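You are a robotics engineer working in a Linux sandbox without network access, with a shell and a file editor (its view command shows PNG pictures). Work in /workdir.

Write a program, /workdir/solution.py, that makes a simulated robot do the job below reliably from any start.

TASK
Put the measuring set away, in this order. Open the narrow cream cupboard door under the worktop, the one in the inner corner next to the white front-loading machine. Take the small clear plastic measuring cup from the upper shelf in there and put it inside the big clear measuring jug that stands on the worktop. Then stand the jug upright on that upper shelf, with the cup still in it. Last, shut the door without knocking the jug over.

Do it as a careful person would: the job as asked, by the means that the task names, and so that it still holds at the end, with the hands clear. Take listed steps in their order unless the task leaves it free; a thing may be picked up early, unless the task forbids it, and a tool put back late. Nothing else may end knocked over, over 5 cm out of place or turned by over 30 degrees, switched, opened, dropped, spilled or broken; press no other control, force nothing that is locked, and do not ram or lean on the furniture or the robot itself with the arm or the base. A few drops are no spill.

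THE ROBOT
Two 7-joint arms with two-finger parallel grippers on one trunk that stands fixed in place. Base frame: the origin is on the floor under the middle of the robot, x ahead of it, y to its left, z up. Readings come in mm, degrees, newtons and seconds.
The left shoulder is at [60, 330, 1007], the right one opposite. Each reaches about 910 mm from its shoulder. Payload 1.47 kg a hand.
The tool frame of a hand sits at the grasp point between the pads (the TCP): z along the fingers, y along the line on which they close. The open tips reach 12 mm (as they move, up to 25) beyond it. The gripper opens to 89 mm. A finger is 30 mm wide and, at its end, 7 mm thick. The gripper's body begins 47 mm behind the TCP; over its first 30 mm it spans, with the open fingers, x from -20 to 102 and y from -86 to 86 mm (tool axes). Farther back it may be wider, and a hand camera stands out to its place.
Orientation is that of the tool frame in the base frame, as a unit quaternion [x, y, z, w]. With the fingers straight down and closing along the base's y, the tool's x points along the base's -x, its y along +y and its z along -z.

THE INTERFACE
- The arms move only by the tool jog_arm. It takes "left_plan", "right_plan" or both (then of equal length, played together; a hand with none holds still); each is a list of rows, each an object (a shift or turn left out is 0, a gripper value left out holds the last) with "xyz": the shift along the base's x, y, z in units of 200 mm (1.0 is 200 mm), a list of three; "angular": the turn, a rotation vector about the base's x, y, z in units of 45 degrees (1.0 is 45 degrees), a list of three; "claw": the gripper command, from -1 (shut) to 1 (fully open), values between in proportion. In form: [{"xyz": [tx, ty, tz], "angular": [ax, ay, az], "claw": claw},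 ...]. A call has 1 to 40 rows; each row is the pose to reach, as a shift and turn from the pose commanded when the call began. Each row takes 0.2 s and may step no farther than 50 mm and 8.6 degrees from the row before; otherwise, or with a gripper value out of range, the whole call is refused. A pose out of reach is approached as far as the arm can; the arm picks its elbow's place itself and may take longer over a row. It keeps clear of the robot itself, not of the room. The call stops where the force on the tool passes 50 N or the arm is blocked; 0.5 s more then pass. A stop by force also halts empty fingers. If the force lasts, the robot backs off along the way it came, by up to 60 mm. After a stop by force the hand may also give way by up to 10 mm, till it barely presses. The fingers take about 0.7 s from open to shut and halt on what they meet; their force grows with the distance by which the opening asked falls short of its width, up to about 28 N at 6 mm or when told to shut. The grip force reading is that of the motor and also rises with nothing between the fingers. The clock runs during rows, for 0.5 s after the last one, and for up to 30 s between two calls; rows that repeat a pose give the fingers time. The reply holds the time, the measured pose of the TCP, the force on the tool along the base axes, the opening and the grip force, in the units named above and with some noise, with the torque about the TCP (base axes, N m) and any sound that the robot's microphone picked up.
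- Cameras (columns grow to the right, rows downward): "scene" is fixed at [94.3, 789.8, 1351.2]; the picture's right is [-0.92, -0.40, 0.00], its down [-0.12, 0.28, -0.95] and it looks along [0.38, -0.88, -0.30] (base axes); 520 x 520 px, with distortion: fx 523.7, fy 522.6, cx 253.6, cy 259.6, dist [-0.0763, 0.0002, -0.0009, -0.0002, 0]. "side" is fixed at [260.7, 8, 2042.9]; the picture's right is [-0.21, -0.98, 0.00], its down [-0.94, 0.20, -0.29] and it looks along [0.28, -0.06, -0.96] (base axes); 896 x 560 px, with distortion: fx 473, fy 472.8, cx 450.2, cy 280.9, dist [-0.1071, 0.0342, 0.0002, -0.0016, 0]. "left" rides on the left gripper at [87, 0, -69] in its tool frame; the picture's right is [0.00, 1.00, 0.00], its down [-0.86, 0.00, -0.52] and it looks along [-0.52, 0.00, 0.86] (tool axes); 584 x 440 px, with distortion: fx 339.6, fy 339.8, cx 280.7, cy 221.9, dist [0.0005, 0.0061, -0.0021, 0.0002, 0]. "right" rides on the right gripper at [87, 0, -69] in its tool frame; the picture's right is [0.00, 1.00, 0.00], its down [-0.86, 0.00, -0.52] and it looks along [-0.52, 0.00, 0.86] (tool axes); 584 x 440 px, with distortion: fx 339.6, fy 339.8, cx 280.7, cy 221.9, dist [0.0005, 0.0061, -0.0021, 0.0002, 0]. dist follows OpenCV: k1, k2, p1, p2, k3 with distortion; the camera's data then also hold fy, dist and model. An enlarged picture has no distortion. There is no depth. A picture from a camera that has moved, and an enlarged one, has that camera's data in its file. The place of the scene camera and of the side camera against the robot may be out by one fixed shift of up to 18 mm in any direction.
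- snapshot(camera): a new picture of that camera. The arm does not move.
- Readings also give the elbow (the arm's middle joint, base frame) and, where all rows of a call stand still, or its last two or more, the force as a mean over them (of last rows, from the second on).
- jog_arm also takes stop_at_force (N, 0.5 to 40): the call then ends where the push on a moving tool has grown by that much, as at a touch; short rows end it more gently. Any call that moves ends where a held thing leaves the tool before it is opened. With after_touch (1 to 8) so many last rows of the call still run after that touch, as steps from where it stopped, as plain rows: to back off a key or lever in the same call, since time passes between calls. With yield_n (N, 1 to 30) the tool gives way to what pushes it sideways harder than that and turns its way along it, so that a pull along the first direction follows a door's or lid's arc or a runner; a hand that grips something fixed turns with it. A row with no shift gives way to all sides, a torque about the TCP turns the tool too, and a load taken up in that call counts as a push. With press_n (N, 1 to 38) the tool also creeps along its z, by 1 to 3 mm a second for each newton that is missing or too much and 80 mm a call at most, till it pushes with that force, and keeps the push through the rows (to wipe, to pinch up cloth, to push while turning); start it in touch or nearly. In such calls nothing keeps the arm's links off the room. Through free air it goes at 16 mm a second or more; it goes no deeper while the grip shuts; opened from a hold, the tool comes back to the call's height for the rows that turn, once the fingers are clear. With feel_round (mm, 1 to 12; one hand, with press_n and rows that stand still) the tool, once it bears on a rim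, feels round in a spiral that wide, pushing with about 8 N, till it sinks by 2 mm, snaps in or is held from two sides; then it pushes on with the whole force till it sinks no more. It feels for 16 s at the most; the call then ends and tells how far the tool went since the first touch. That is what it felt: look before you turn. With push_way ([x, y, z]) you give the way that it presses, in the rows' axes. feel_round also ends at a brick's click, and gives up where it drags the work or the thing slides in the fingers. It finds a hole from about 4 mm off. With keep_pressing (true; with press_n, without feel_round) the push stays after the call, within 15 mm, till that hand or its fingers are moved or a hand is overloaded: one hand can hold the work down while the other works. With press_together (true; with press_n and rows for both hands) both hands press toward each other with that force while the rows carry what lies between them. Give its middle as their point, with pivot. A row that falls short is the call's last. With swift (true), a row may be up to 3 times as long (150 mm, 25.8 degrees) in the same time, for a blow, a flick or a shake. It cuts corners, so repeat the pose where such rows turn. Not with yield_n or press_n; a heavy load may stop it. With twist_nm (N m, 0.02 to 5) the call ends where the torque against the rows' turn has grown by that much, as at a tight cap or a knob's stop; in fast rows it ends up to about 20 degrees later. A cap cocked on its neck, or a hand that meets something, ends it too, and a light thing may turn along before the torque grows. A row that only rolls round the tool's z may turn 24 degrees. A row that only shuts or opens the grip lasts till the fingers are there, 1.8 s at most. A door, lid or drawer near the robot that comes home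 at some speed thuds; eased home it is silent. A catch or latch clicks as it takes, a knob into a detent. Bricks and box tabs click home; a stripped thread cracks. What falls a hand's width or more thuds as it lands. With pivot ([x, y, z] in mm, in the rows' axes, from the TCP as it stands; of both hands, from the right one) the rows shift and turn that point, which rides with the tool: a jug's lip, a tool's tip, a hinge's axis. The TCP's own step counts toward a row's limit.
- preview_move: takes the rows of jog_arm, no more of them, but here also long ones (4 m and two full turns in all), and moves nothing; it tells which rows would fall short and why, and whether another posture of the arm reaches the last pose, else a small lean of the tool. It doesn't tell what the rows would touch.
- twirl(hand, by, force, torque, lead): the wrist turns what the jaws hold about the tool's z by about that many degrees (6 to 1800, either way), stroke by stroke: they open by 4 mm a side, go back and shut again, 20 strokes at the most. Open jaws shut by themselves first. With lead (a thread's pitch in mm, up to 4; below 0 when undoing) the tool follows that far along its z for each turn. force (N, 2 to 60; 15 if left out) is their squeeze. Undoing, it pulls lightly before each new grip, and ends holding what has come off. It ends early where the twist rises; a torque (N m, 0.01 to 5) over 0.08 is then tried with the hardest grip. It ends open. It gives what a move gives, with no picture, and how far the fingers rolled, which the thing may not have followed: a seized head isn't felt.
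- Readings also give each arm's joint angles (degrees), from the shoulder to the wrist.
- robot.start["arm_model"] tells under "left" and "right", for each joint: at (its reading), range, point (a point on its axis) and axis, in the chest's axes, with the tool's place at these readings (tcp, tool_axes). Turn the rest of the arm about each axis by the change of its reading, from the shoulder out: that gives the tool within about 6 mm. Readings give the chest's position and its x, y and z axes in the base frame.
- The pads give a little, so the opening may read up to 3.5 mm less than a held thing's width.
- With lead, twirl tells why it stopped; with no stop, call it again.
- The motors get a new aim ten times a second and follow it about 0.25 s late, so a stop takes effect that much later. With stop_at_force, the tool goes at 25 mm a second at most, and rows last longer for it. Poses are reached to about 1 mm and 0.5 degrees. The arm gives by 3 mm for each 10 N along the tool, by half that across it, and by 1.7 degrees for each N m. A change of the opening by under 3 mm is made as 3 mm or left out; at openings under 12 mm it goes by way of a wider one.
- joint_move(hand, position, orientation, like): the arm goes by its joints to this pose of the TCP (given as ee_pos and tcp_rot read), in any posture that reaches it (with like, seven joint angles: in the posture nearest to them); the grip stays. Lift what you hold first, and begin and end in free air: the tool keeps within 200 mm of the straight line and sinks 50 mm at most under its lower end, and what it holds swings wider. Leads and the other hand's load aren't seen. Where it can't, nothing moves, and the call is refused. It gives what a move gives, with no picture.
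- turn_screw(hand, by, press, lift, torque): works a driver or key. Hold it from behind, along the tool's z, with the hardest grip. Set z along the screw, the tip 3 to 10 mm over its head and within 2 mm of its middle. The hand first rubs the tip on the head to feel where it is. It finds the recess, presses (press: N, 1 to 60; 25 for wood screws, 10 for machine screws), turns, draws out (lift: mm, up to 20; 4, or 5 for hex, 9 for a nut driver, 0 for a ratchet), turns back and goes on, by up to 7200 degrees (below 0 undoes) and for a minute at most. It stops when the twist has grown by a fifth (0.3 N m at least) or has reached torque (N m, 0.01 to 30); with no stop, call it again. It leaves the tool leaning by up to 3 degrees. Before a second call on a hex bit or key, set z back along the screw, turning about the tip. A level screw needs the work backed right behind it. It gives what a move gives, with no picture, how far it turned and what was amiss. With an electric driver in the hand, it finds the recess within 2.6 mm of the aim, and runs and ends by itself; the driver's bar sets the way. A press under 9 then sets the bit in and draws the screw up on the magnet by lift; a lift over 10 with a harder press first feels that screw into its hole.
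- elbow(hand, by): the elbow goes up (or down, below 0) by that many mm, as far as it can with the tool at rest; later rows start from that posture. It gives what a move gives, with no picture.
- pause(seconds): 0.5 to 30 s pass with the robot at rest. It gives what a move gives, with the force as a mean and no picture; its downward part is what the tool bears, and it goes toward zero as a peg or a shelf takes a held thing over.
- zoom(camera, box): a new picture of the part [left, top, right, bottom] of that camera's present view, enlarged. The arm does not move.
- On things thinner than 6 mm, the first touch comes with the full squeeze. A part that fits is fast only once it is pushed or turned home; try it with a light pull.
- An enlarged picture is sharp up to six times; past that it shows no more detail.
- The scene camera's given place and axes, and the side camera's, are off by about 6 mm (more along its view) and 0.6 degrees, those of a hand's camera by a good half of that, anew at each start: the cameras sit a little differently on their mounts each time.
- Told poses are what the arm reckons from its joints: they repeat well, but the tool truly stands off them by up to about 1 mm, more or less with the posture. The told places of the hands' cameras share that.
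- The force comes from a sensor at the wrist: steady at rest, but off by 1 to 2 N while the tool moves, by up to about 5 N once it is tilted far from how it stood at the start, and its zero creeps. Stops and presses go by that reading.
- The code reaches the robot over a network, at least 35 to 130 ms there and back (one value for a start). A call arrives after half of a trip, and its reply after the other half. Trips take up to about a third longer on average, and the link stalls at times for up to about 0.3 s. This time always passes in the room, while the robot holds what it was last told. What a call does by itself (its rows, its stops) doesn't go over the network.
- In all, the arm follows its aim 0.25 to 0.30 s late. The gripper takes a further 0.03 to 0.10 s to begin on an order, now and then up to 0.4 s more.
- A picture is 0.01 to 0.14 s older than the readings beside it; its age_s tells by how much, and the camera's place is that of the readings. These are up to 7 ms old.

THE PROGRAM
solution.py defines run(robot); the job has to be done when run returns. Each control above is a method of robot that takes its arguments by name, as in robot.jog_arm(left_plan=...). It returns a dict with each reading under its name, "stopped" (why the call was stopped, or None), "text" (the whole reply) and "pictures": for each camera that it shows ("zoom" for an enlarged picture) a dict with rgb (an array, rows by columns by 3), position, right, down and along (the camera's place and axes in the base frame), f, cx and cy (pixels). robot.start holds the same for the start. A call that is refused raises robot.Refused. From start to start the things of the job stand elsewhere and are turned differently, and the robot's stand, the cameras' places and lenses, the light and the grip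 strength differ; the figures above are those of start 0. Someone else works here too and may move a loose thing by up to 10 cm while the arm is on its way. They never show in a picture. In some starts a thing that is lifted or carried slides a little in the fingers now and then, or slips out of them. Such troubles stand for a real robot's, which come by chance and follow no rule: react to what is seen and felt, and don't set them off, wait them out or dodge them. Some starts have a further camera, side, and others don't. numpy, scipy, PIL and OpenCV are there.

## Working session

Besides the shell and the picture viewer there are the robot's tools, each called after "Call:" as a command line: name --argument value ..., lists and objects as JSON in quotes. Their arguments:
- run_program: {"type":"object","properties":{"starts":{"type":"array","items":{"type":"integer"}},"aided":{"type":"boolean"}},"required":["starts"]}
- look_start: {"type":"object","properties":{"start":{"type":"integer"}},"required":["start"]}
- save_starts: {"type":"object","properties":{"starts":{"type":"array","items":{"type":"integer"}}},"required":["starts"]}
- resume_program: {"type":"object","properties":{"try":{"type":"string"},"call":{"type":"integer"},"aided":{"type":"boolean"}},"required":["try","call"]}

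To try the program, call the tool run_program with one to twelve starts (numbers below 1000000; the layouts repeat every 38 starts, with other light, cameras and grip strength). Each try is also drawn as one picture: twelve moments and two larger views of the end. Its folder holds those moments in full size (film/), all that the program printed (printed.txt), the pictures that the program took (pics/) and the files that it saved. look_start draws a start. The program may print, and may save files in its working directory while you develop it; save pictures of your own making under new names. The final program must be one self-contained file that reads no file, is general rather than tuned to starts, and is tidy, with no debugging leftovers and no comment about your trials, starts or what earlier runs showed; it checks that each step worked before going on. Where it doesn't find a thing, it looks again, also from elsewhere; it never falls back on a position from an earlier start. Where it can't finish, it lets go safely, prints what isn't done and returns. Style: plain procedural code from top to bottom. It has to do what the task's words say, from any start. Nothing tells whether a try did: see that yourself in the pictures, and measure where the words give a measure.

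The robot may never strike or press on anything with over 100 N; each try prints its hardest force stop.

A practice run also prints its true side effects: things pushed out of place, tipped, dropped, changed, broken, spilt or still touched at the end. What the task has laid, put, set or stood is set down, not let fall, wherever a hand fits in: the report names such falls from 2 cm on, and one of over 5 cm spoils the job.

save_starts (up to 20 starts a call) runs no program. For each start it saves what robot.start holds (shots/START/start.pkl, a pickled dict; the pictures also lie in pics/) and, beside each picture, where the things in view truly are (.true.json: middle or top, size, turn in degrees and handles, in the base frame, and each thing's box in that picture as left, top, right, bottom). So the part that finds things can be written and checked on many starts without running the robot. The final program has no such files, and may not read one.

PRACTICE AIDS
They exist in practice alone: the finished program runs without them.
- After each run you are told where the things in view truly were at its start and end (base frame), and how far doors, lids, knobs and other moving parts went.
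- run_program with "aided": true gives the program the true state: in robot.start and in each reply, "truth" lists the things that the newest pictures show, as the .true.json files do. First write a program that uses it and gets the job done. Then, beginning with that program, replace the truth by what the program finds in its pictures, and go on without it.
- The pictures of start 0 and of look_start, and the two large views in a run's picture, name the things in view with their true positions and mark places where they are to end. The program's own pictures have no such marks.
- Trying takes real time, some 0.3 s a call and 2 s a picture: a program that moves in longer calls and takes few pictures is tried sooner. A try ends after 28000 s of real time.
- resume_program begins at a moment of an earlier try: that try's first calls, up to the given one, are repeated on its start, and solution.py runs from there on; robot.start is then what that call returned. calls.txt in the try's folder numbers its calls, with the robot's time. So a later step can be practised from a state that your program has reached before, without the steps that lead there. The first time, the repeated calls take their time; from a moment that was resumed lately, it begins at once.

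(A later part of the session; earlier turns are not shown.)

```bash
cd /workdir/dev; ls; wc -l src/*.py; cat src/10_head.py src/20_plan.py
```

```text
__pycache__
base.py
build.sh
core0.py
cups.py
data.py
diag.py
env.py
fake0.py
harness.py
kin.py
kin0.py
m1.png
m2.png
main.py
mont.py
ov.py
probe.py
sim.py
src
summ.py
t1.py
t2.py
t3.py
t4.py
t5.py
t6.py
t7.py
t8.py
vis.py
  232 src/10_head.py
  245 src/20_plan.py
  158 src/30_move.py
   66 src/40_see.py
   96 src/50_door.py
   91 src/60_ways.py
  141 src/70_steps.py
 1029 total
"""Put the measuring set away: open the corner cupboard, put the small cup into the jug,
stand the jug on the upper shelf and shut the door.

Lengths are in mm, angles in degrees, poses are 4x4 matrices. All work is done in the room frame,
which is found from the pictures: its origin is on the floor under the door's hinge, x points into
the cupboard, y to the left (toward the white machine) and z up.
"""
import cv2
import numpy as np
from scipy import ndimage, optimize
from scipy.spatial.transform import Rotation

SIDES = ("left", "right")

# The furniture.
WORKTOP, WORKTOP_UNDERSIDE, SHELF = 936.0, 896.0, 533.0
WORKTOP_CORNER = np.array([-22.0, 42.0])
DOOR_WIDTH, DOOR_THICKNESS, DOOR_TOP = 368.0, 18.0, 892.0
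AJAR, DOOR_WIDEST = 22.0, 70.0
KNOB, KNOB_WIDTH = np.array([-24.0, -331.0, 852.0]), 33.0
FURNITURE = [
    ((-22, -1095, 896), (690, 700, 936)),       # worktop over the cupboard
    ((-2500, 42, 0), (0, 700, 945)),            # worktop over the machines
    ((-1300, -15, 0), (0, 700, 860)),           # machines with their controls
    ((-1300, -55, 220), (-100, 700, 720)),      # their doors
    ((-2500, 320, 1380), (300, 700, 2400)),     # wall cupboards
    ((-2500, 400, 0), (700, 900, 2400)),        # wall and what stands along it
    ((-2, -1070, 0), (600, -369, 900)),         # next cupboard
    ((-42, -830, 832), (0, -770, 872)),         # its knob
    ((19, -400, 0), (600, -351, 900)),          # right wall of the corner cupboard
    ((19, -18, 0), (600, 700, 900)),            # left wall
    ((19, -400, 875), (600, 0, 900)),           # top rail
    ((63, -400, 0), (600, 0, 533)),             # upper shelf
]
DOOR = [((0, -DOOR_WIDTH, 170), (DOOR_THICKNESS, 0, DOOR_TOP)), ((-38, -348, 835), (0, -314, 869))]

# The loose things, in frames at the middle of their feet; the jug's x points to its handle.
CUP_HEIGHT, CUP_FOOT, CUP_RIM = 75.0, 17.5, 22.5
JUG_HEIGHT, JUG_FOOT, JUG_RIM, JUG_FLOOR, JUG_TAPER = 145.0, 48.5, 60.0, 6.0, 4.5
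HANDLE = np.array([[59, 131], [80, 131], [91, 125], [96, 111], [93, 24]], float)      # its middle line (x, z)
POSTS = {"cup": [(0, 24, 75)], "jug": [(0, 62, 145), (-45, 28, 145), (85, 18, 135)], "plant": [(0, 110, 230)]}
LOADS = {"cup": [(0, 0, 14, 23), (0, 0, 40, 22), (0, 0, 64, 25)],
         "jug": [(0, 0, 28, 57), (0, 0, 80, 56), (0, 0, 132, 61), (-50, 0, 135, 24), (86, 0, 120, 18), (93, 0, 34, 12)]}
CUP_GAP, JUG_GAP = 66.0, 40.0
HELD_GAPS = {"cup": (30, 50), "jug": (0.8, 16)}

# The robot: boxes in the base frame, rows of balls (link, from, to, radius) on the upright arm,
# measured from its shoulder, and balls (x, y, z, radius) in the tool frame.
TRUNK = [((-145, -480, 675), (172, 480, 740)), ((-90, -90, 0), (90, 90, 700)),
         ((-140, -30, 700), (-80, 30, 1600)), ((-150, -100, 1520), (0, 100, 1635))]
ARM = [(0, (0, 0, -110), (0, 0, 0), 48), (0, (0, 50, 0), (0, 50, 0), 50),
       (1, (0, 75, 0), (0, 75, 100), 50), (1, (0, 38, 145), (0, 38, 145), 48), (1, (0, 0, 125), (0, 0, 200), 47),
       (2, (25, 10, 245), (52, 20, 293), 47), (2, (52, -25, 293), (52, -25, 293), 47),
       (3, (52, -65, 293), (0, -55, 375), 45), (3, (-10, -25, 415), (-10, -25, 415), 43),
       (3, (-25, 0, 405), (-25, 0, 500), 42),
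       (4, (-25, -20, 535), (-25, -52, 595), 36),
       (5, (-25, -45, 635), (-25, 25, 635), 41), (5, (-62, 10, 655), (-62, 10, 655), 42),
       (5, (-101, 0, 625), (-101, 0, 720), 41)]
HAND = [(0, 14, -130, 40), (0, -14, -130, 40), (0, 24, -98, 33), (0, -24, -98, 33), (0, 32, -68, 24),
        (0, -32, -68, 24), (0, 0, -68, 24), (-36, 0, -108, 27), (94, 0, -81, 22), (62, 0, -105, 14)]
ARM_BALLS = np.array([(link, *centre, radius) for link, a, b, radius in ARM
                      for centre in np.linspace(a, b, 1 + int(np.ceil(np.linalg.norm(np.subtract(a, b)) / radius)))])
CAMERA = np.array([[0, -0.856, -0.517, 87], [1, 0, 0, 0], [0, -0.517, 0.856, -69], [0, 0, 0, 1]])
WIDE_OPEN = 89.0
STRIDES = np.array([4, 4, 3, 3, 1.5, 1.5, 0.7])     # mm that the arm sweeps for a degree of each joint

# Margins of a planned motion: the least that is accepted, and what counts as ample.
LEAST, AMPLE = 10.0, 30.0
LEAD_IN = 7     # steps of a way that lead from the cupboard's mouth to the work inside


# ---------------------------------------------------------------- poses

def shift(x=0.0, y=0.0, z=0.0):
    x, y, z = np.broadcast_arrays(x, y, z)
    pose = np.tile(np.eye(4), x.shape + (1, 1))
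    pose[..., :3, 3] = np.stack([x, y, z], -1)
    return pose


def spin(axis, degrees):
    i, j = {"x": (1, 2), "y": (2, 0), "z": (0, 1)}[axis]
    angle = np.radians(degrees)
    pose = np.tile(np.eye(4), np.shape(angle) + (1, 1))
    pose[..., i, i] = pose[..., j, j] = np.cos(angle)
    pose[..., j, i] = np.sin(angle)
    pose[..., i, j] = -np.sin(angle)
    return pose


def aim(yaw, pitch, roll=0.0):
    """A tool that points along yaw and pitch degrees below level; with no roll its camera is on top."""
    return spin("z", yaw) @ spin("y", np.add(pitch, 90)) @ spin("z", np.add(roll, 180))


def heading_of(direction):
    return np.degrees(np.arctan2(direction[1], direction[0]))


def apply(pose, points):
    return points @ np.swapaxes(pose[..., :3, :3], -1, -2) + pose[..., None, :3, 3]


def difference(a, b):
    """The shift and the rotation vector that lead from pose a to pose b."""
    turn = b[..., :3, :3] @ np.swapaxes(a[..., :3, :3], -1, -2)
    vector = Rotation.from_matrix(turn.reshape(-1, 3, 3)).as_rotvec(degrees=True)
    return b[..., :3, 3] - a[..., :3, 3], vector.reshape(turn.shape[:-1])


def between(a, b, step=25.0, turn_step=5.0):
    """Poses on the straight way from a (left out) to b."""
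    move, turn = difference(a, b)
    count = max(1, int(np.ceil(max(np.linalg.norm(move) / step, np.linalg.norm(turn) / turn_step))))
    part = np.arange(1, count + 1)[:, None] / count
    poses = shift(*(a[:3, 3] + part * move).T)
    poses[:, :3, :3] = Rotation.from_rotvec(part * turn, degrees=True).as_matrix() @ a[:3, :3]
    return poses


# ---------------------------------------------------------------- kinematics

def upright_arm(start, side):
    """The arm's joint axes and tool pose in the base frame with all joints at zero."""
    model = start["arm_model"][side]
    points = np.array(model["point"]) + start["chest position"]
    axes = np.array(model["axis"]) / np.linalg.norm(model["axis"], axis=1)[:, None]
    tool = shift(*np.add(model["tcp"], start["chest position"]))
    tool[:3, :3] = Rotation.from_matrix(np.transpose(model["tool_axes"])).as_matrix()
    for i in range(7):
        back = np.eye(4)
        back[:3, :3] = Rotation.from_rotvec(-axes[i] * model["at"][i], degrees=True).as_matrix()
        back = shift(*points[i]) @ back @ shift(*-points[i])
        points[i:], axes[i:], tool = apply(back, points[i:]), axes[i:] @ back[:3, :3].T, back @ tool
    return {"points": points, "axes": axes, "tool": tool, "balls": ARM_BALLS[:, 1:4] + points[0],
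            "range": np.transpose(model["range"])}


def set_room(job, room):
    """Take the room frame's pose in the base frame, and express both arms in the room frame."""
    base = np.linalg.inv(room)
    job["room"], job["base"], job["arms"] = room, base, {}
    for side in SIDES:
        arm = upright_arm(job["start"], side)
        job["arms"][side] = {"points": apply(base, arm["points"]), "axes": arm["axes"] @ base[:3, :3].T,
                             "tool": base @ arm["tool"], "balls": apply(base, arm["balls"]), "range": arm["range"]}


def link_frames(arm, joints):
    """For many postures at once: each link's turn, and where its joint's point has gone."""
    sines, cosines = np.sin(np.radians(joints)), np.cos(np.radians(joints))
    turn = np.tile(np.eye(3), (len(joints), 1))
    point = np.tile(arm["points"][0], len(joints))
    turns, points = [], []
    for i, (x, y, z) in enumerate(arm["axes"]):
        point = point + turn @ (arm["points"][i] - arm["points"][max(i - 1, 0)])
        cross = np.array([[0, -z, y], [z, 0, -x], [-y, x, 0]])
        once = turn @ cross
        turn = turn + sines[:, i].repeat(3)[:, None] * once + (1 - cosines[:, i]).repeat(3)[:, None] * (once @ cross)
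        turns.append(turn)
        points.append(point)
    return turns, points


def forward(arm, joints):
    """Tool poses and Jacobians (lengths in units of 300 mm) of many postures."""
    turns, points = link_frames(arm, joints)
    pose = shift(*(points[6] + turns[6] @ (arm["tool"][:3, 3] - arm["points"][6])).reshape(-1, 3).T)
    pose[:, :3, :3] = (turns[6] @ arm["tool"][:3, :3]).reshape(-1, 3, 3)
    axes = np.stack([turn @ axis for turn, axis in zip(turns, arm["axes"])], -1).reshape(-1, 3, 7)
    levers = (pose[:, :3, 3:] - np.stack(points, -1).reshape(-1, 3, 7)) / 300
    return pose, np.concatenate([np.cross(axes, levers, axis=1), axes], 1)


def least_motion(jacobian, error, damping=1e-4):
    """The smallest joint motion that takes up the error, and how far the posture is from a singular one."""
    transposed = np.swapaxes(jacobian, 1, 2)
    inverse = np.linalg.inv(jacobian @ transposed + np.reshape(damping, (-1, 1, 1)) * np.eye(6))
    return np.degrees(transposed @ (inverse @ error[..., None]))[..., 0], np.einsum("nii->n", inverse) ** -0.5


def solve(arm, joints, poses):
    """Postures that reach the poses, searched from the given ones, and by how much each misses."""
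    for _ in range(22):
        reached, jacobian = forward(arm, joints)
        move, turn = difference(reached, poses)
        error = np.hstack([move / 300, np.radians(turn)])
        size = np.linalg.norm(error, axis=1)
        change = least_motion(jacobian, error, 1e-4 + 0.02 * size ** 2)[0]
        change *= 35 / np.maximum(35, np.abs(change).max(1, keepdims=True))
        joints = np.clip(joints + change, arm["range"][0] + 6, arm["range"][1] - 6)
    return joints, size


def follow(arm, joints, ways):
    """The postures that jog_arm goes through along ways of tool poses, and their distance from singular."""
    joints = np.broadcast_to(joints, (len(ways), 7))
    postures, eases = [], []
    for poses in np.swapaxes(ways, 0, 1):
        for _ in range(2):
            reached, jacobian = forward(arm, joints)
            turn = poses[:, :3, :3] @ np.swapaxes(reached[:, :3, :3], 1, 2)
            turn = (turn - np.swapaxes(turn, 1, 2))[:, [2, 0, 1], [1, 2, 0]] / 2
            error = np.hstack([(poses[:, :3, 3] - reached[:, :3, 3]) / 300, turn])
            change, ease = least_motion(jacobian, error)
            joints = joints + change.clip(-25, 25)
        postures.append(joints)
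        eases.append(ease - np.maximum(np.linalg.norm(error, axis=1) - 0.05, 0))
    return np.stack(postures, 1), np.stack(eases, 1)


def elbow_height(arm, joints):
    return link_frames(arm, joints)[1][3][2::3]


def swing(arm, joints, amounts, steps=5):
    """The postures gone through as the elbow is raised (or lowered) by so many degrees of joint motion."""
    poses = forward(arm, joints)[0][:, None]
    postures, eases = [], []
    for _ in range(steps):
        free = np.linalg.svd(forward(arm, joints)[1])[2][:, -1]
        free *= np.sign(elbow_height(arm, joints + free) - elbow_height(arm, joints))[:, None]
        ahead = joints + free * amounts[:, None] / steps
        steep = elbow_height(arm, ahead + free) - elbow_height(arm, ahead) > 0.5
        steep &= elbow_height(arm, joints + free) - elbow_height(arm, joints) > 0.5
        posture, ease = follow(arm, np.where(steep[:, None], ahead, joints), poses)
        joints = posture[:, 0]
        postures.append(joints)
        eases.append(ease[:, 0])
    return np.stack(postures, 1), np.stack(eases, 1)


# ---------------------------------------------------------------- clearance

def tip_reach(gap):
    """How far the finger tips stand beyond the TCP at this opening."""
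    return 25 - 13 * (gap / WIDE_OPEN) ** 2


def finger_balls(gap):
    tip = tip_reach(gap)
    return [(x, sign * (gap / 2 + out), tip - back, radius) for sign in (1, -1) for x, out, back, radius in
            ((8, 3, 7, 7), (-8, 3, 7, 7), (0, 3, 28, 14), (0, 12, 55, 15), (0, 28, 80, 15))]


def body_balls(arm, joints, riding):
    """Centres (3, postures, balls) and radii of the arm's balls and of those that ride with the tool."""
    turns, points = link_frames(arm, joints)
    parts = [(turns[i] @ (arm["balls"][ARM_BALLS[:, 0] == i] - arm["points"][i]).T + points[i][:, None])
             for i in range(6)]
    parts.append(turns[6] @ (apply(arm["tool"], riding[:, :3]) - arm["points"][6]).T + points[6][:, None])
    centres = np.hstack(parts).reshape(len(joints), 3, -1).transpose(1, 0, 2)
    radii = np.concatenate([ARM_BALLS[:, 4], riding[:, 3]])
    return np.ascontiguousarray(centres, np.float32), radii.astype(np.float32)


def box_distance(centres, boxes):
    nearest = np.float32(1e4)
    for low, high in boxes:
        x, y, z = (np.abs(c - (a + b) / 2) - (b - a) / 2 for c, a, b in zip(centres, low, high))
        outside = np.sqrt(np.maximum(x, 0) ** 2 + np.maximum(y, 0) ** 2 + np.maximum(z, 0) ** 2)
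        nearest = np.minimum(nearest, outside + np.minimum(np.maximum(np.maximum(x, y), z), 0))
    return nearest


def thing_distance(centres, name, pose):
    nearest = np.float32(1e4)
    for along, radius, height in POSTS[name]:
        x, y, z = apply(pose, np.array([[along, 0, height / 2]]))[0].tolist()
        out = np.sqrt((centres[0] - x) ** 2 + (centres[1] - y) ** 2) - radius
        over = np.abs(centres[2] - z) - height / 2
        outside = np.sqrt(np.maximum(out, 0) ** 2 + np.maximum(over, 0) ** 2)
        nearest = np.minimum(nearest, outside + np.minimum(np.maximum(out, over), 0))
    return nearest


def ball_distance(a, a_radii, b, b_radii):
    squares = (a * a).sum(0)[:, :, None] + (b * b).sum(0)[:, None] - 2 * a.transpose(1, 2, 0) @ b.transpose(1, 0, 2)
    return ((np.sqrt(np.maximum(squares, 0)) - b_radii).min(2) - a_radii).min(1)


def margins(job, side, postures, eases, gap, load=None, door=None, busy=()):
    """How much room each posture (ways, steps) has: to the room, the robot, its limits and singularities.

    The hand's way is known better than the arm's, so its distances count more. The hand may touch the
    things that it is busy with; the door only with its fingers.
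    """
    arm, other = job["arms"][side], SIDES[side == "left"]
    joints = postures.reshape(-1, 7)
    riding = np.array(HAND + finger_balls(gap))
    hand, fingers, held = len(ARM_BALLS), len(ARM_BALLS) + len(HAND), len(ARM_BALLS) + len(riding)
    centres, radii = body_balls(arm, joints, riding if load is None else np.vstack([riding, load]))

    angle = np.radians(np.broadcast_to(job["door"] if door is None else door, postures.shape[:2]))
    sine, cosine = (f(angle).reshape(-1, 1).astype(np.float32) for f in (np.sin, np.cos))
    x, y, z = centres
    room = box_distance((cosine * x - sine * y, sine * x + cosine * y, z), DOOR)
    if "door" in busy:
        room[:, fingers:held] = 1e4
    room = np.minimum(room, box_distance(centres, FURNITURE + job["unseen"]))
    for name, pose in job["things"].items():
        count = hand if name in busy else len(radii)
        room[:, :count] = np.minimum(room[:, :count], thing_distance(centres[:, :, :count], name, pose))
    room -= radii
    if busy:
        room[:, hand:] *= 2
        room[:, fingers:held] *= 2

    link = np.concatenate([ARM_BALLS[:, 0], np.full(len(radii) - hand, 6)])
    frame = job["room"].astype(np.float32)
    in_base = np.tensordot(frame[:3, :3], centres[:, :, link > 0], 1) + frame[:3, 3, None, None]
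    resting = body_balls(job["arms"][other], joints_of(job, other)[None], np.array(HAND + finger_balls(WIDE_OPEN)))
    outer, inner, middle = link >= 5, link <= 1, (link == 2) | (link == 3)
    least = np.min([
        room[:, link > 0].min(1),
        (box_distance(in_base, TRUNK) - radii[link > 0]).min(1) - 10,
        ball_distance(centres[:, :, link > 1][:, :, ::2], radii[link > 1][::2], resting[0][:, :, ::2], resting[1][::2]) - 45,
        ball_distance(centres[:, :, outer], radii[outer], centres[:, :, inner], radii[inner]) - 10,
        ball_distance(centres[:, :, hand:], radii[hand:], centres[:, :, middle], radii[middle]) - 5,
        3 * (np.minimum(joints - arm["range"][0], arm["range"][1] - joints).min(1) - 4),
        400 * (eases.ravel() - 0.08)], 0)
    return least.reshape(postures.shape[:2])


# ---------------------------------------------------------------- planning

def spread(dice, *ranges):
    """Columns of dice (numbers from 0 to 1), each spread over its range (low, high)."""
    return [low + (high - low) * dice[:, i:i + 1] for i, (low, high) in enumerate(ranges)]


def make_task(ways, gap, key=0, liking=0.0, load=None, door=None, busy=()):
    """Alternative ways (choices, steps, 4, 4) of doing one thing; key is the step that is hardest to reach."""
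    return {"ways": ways, "gap": gap, "key": key, "liking": np.ravel(liking) + np.zeros(len(ways)),
            "load": load, "door": door, "busy": busy}


def task_margins(job, side, task, ways, joints):
    """The least margin along each way when it is begun in the given posture."""
    postures, eases = follow(job["arms"][side], joints, ways)
    room = margins(job, side, postures, eases, task["gap"], task["load"], task["door"], task["busy"]).min(1)
    return np.minimum(room, margins(job, side, postures[:, :1], eases[:, :1], task["gap"], task["load"])[:, 0])


def try_dice(job, side, task, seeds):
    """Search a posture for each way of the task; the ways that got one, the postures and their margins."""
    arm, key = job["arms"][side], task["key"]
    kept = np.argsort(np.linalg.norm(task["ways"][:, key, :3, 3] - arm["points"][0], axis=1) > 908, kind="stable")
    joints, error = solve(arm, seeds[kept], task["ways"][kept, key])
    solved = np.argsort(error)[:max(10, np.sum(error < 3e-3))]
    kept, joints = kept[solved], joints[solved]
    door = None if task["door"] is None else task["door"][key]
    room = margins(job, side, joints[:, None], np.ones(len(kept)), task["gap"], task["load"], door, task["busy"])
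    roomy = np.argsort(-np.minimum(room[:, 0], AMPLE), kind="stable")[:200]
    kept, joints = kept[roomy], joints[roomy]
    begins = follow(arm, joints, task["ways"][kept, key::-1])[0][:, -1]
    return kept, joints, begins, task_margins(job, side, task, task["ways"][kept], begins)


def options(job, side, maker, *details):
    """Breed ways in which this arm can do a task, each with a posture to begin in; None if there are none."""
    random = job["random"]
    dice, seeds = random.random((2000, 8)), random.uniform(*job["arms"][side]["range"].clip(-180, 180), (2000, 7))
    pool = []
    for generation in range(9):
        task = maker(job, dice, *details)
        kept, joints, begins, room = try_dice(job, side, task, seeds)
        pool.append((dice[kept], joints, begins, room, task["ways"][kept], task["liking"][kept]))
        dice, joints, begins, room, ways, liking = (np.concatenate(part) for part in zip(*pool))
        if generation and (np.sum(room > AMPLE) > 120 or room.max() < -60 + 12 * generation < LEAST):
            break
        merit = 2 * np.minimum(room, AMPLE) + liking + random.gumbel(0, 6, len(room))
        parents = np.resize(np.argsort(-merit)[:30], 200)
        dice = 1 - np.abs(1 - np.abs(dice[parents] + random.normal(size=(200, 8)) * random.uniform(0, 0.15, (200, 1))))
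        seeds = joints[parents] + random.normal(0, 15, (200, 7))
    good = room > LEAST
    if not good.any():
        return None
    return {**task, "ways": ways[good], "liking": liking[good], "begins": begins[good], "room": room[good]}


def keep_upright(ways, up, part):
    """Tip the poses so that the direction up (tool frame) goes evenly from its first lean to its last."""
    now = ways[..., :3, :3] @ up
    wanted = now[:, :1] + part * (now[:, -1:] - now[:, :1])
    axis = np.cross(now, wanted)
    sine = np.linalg.norm(axis, axis=-1, keepdims=True) + 1e-9
    tips = Rotation.from_rotvec((axis / sine * np.arctan2(sine, (now * wanted).sum(-1, keepdims=True))).reshape(-1, 3))
    ways[..., :3, :3] = tips.as_matrix().reshape(*ways.shape[:2], 3, 3) @ ways[..., :3, :3]


def free_margins(job, side, postures, eases):
    """Margins of travel from the present posture, with what the hand holds, allowing for the gaps between steps."""
    room = margins(job, side, postures, eases, job["travel gap"], held_balls(job))
    strides = np.abs(np.diff(postures, axis=1, prepend=postures[:, :1])) @ STRIDES
    leaving = np.maximum(AMPLE - room[:, :1], 0) * np.maximum(1 - strides.cumsum(1) / 150, 0)
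    return room + leaving - np.maximum(strides - 25, 0) / 2, strides.sum(1)


def load_balls(name, grasp, lowest=-1e3):
    """The balls of a thing, from a lowest level up, in the tool frame; grasp is the tool in the thing's frame."""
    balls = np.array(LOADS[name], float)
    balls[:, 2] = np.maximum(balls[:, 2], balls[:, 3] + lowest)
    return np.hstack([apply(np.linalg.inv(grasp), balls[:, :3]), balls[:, 3:]])


def held_balls(job):
    return None if job["held"] is None else load_balls(*job["held"])


def route_poses(job, side, begins, ends, bends, detours):
    """Tool poses along bent lines from posture to posture, drawn more or less to the free space before the door."""
    part = np.linspace(0, 1, 49)[1:, None]
    part = part - 0.08 * np.sin(2 * np.pi * part)
    early, late = 3 * part * (1 - part) ** 2, 3 * part ** 2 * (1 - part)
    curves = (1 - part) * begins[:, None] + part * ends[:, None] + early * bends[:, None, :7] + late * bends[:, None, 7:]
    poses = forward(job["arms"][side], curves.reshape(-1, 7))[0].reshape(len(ends), -1, 4, 4)
    first, last = poses[:, :1, :3, 3], poses[:, -1:, :3, 3]
    detour = ((1 - part) ** 3 * first + early * (first * [0, 1, 1] + [-300, 0, 0] + 3 * detours[:, None, :3])
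              + part ** 3 * last + late * (last * [0, 1, 1] + [-300, 0, 0] + 3 * detours[:, None, 3:6]))
    poses[..., :3, 3] += np.clip(detours[:, None, 6:] / 15, 0, 1) * (detour - poses[..., :3, 3])
    if job["held"] is not None:
        keep_upright(poses, job["held"][1][2, :3], part)
    return poses


def try_routes(job, side, task, choices, shapes):
    """Play through routes to the chosen ways: three legs, with a swing of the elbow before and after each."""
    arm = job["arms"][side]
    swings = np.sign(shapes[:, :4]) * np.maximum(1.5 * np.abs(shapes[:, :4]) - 25, 0)
    stages = [swing(arm, np.tile(joints_of(job, side), (len(choices), 1)), swings[:, 0])]
    poses = route_poses(job, side, stages[0][0][:, -1], task["begins"][choices], shapes[:, 4:18], shapes[:, 18:])
    for leg, amounts in zip(np.split(poses, 3, 1), swings.T[1:]):
        stages.append(follow(arm, stages[-1][0][:, -1], leg))
        stages.append(swing(arm, stages[-1][0][:, -1], amounts))
    postures, eases = (np.concatenate(part, 1) for part in zip(*stages))
    room, length = free_margins(job, side, postures, eases)
    at_work = task_margins(job, side, task, task["ways"][choices], postures[:, -1])
    least = np.minimum(room.min(1), at_work)
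    score = (np.minimum(least, AMPLE) + np.minimum(at_work, AMPLE) + np.minimum(room.min(1), AMPLE + 10) / 2
             + task["liking"][choices] - np.maximum(60 - room, 0).mean(1) / 2 - length / 120)
    return score, least, poses, np.stack([stage[0][:, -1] for stage in stages[::2]], 1)


def with_twins(job, side, task):
    """The task with each posture also mirrored at the shoulder, and all unwound toward the present one."""
    begins = np.vstack([task["begins"], task["begins"] * [1, -1, 1, 1, 1, 1, 1] + [180, 0, 180, 0, 0, 0, 0]])
    begins[:, ::2] -= 360 * np.round((begins - joints_of(job, side))[:, ::2] / 360)
    return {**task, "begins": begins, **{key: np.concatenate([task[key]] * 2) for key in ("ways", "liking", "room")}}


def plan_route(job, side, task):
    """Breed routes to the beginning of the task; the best one, or None if none has room enough."""
    random, count, task = job["random"], 80, with_twins(job, side, task)
    far = np.abs(task["begins"] - joints_of(job, side)) @ STRIDES
    merit = 2 * np.minimum(task["room"], AMPLE) + task["liking"] - far / 40
    best, parents, parent_shapes, stale = None, None, None, 0
    for generation in range(30):
        odds = np.exp((merit - merit.max()) / (6 + generation))
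        picks = random.choice(len(merit), count, p=odds / odds.sum())
        shapes = random.normal(size=(count, 25)) * random.uniform(0, 50, (count, 1))
        if generation:
            heirs = np.arange(60) % len(parents)
            picks[:60], shapes[:60] = parents[heirs], parent_shapes[heirs] + shapes[:60] * 0.35
            shapes[:len(parents)] = parent_shapes
        score, least, poses, postures = try_routes(job, side, task, picks, shapes)
        order = np.argsort(-score)[:8]
        parents, parent_shapes, top = picks[order], shapes[order], order[0]
        stale = stale + 1 if generation and score[top] < best["score"] + 1 else 0
        best = {"score": score[top], "least": least[top], "way": task["ways"][picks[top]],
                "legs": np.split(poses[top], 3), "postures": postures[top]}
        ample = generation >= 2 and best["least"] > min(AMPLE, task["room"].max()) - 4
        if best["least"] > LEAST and (stale >= 4 or ample):
            break
    return best if best["least"] > LEAST else None
```

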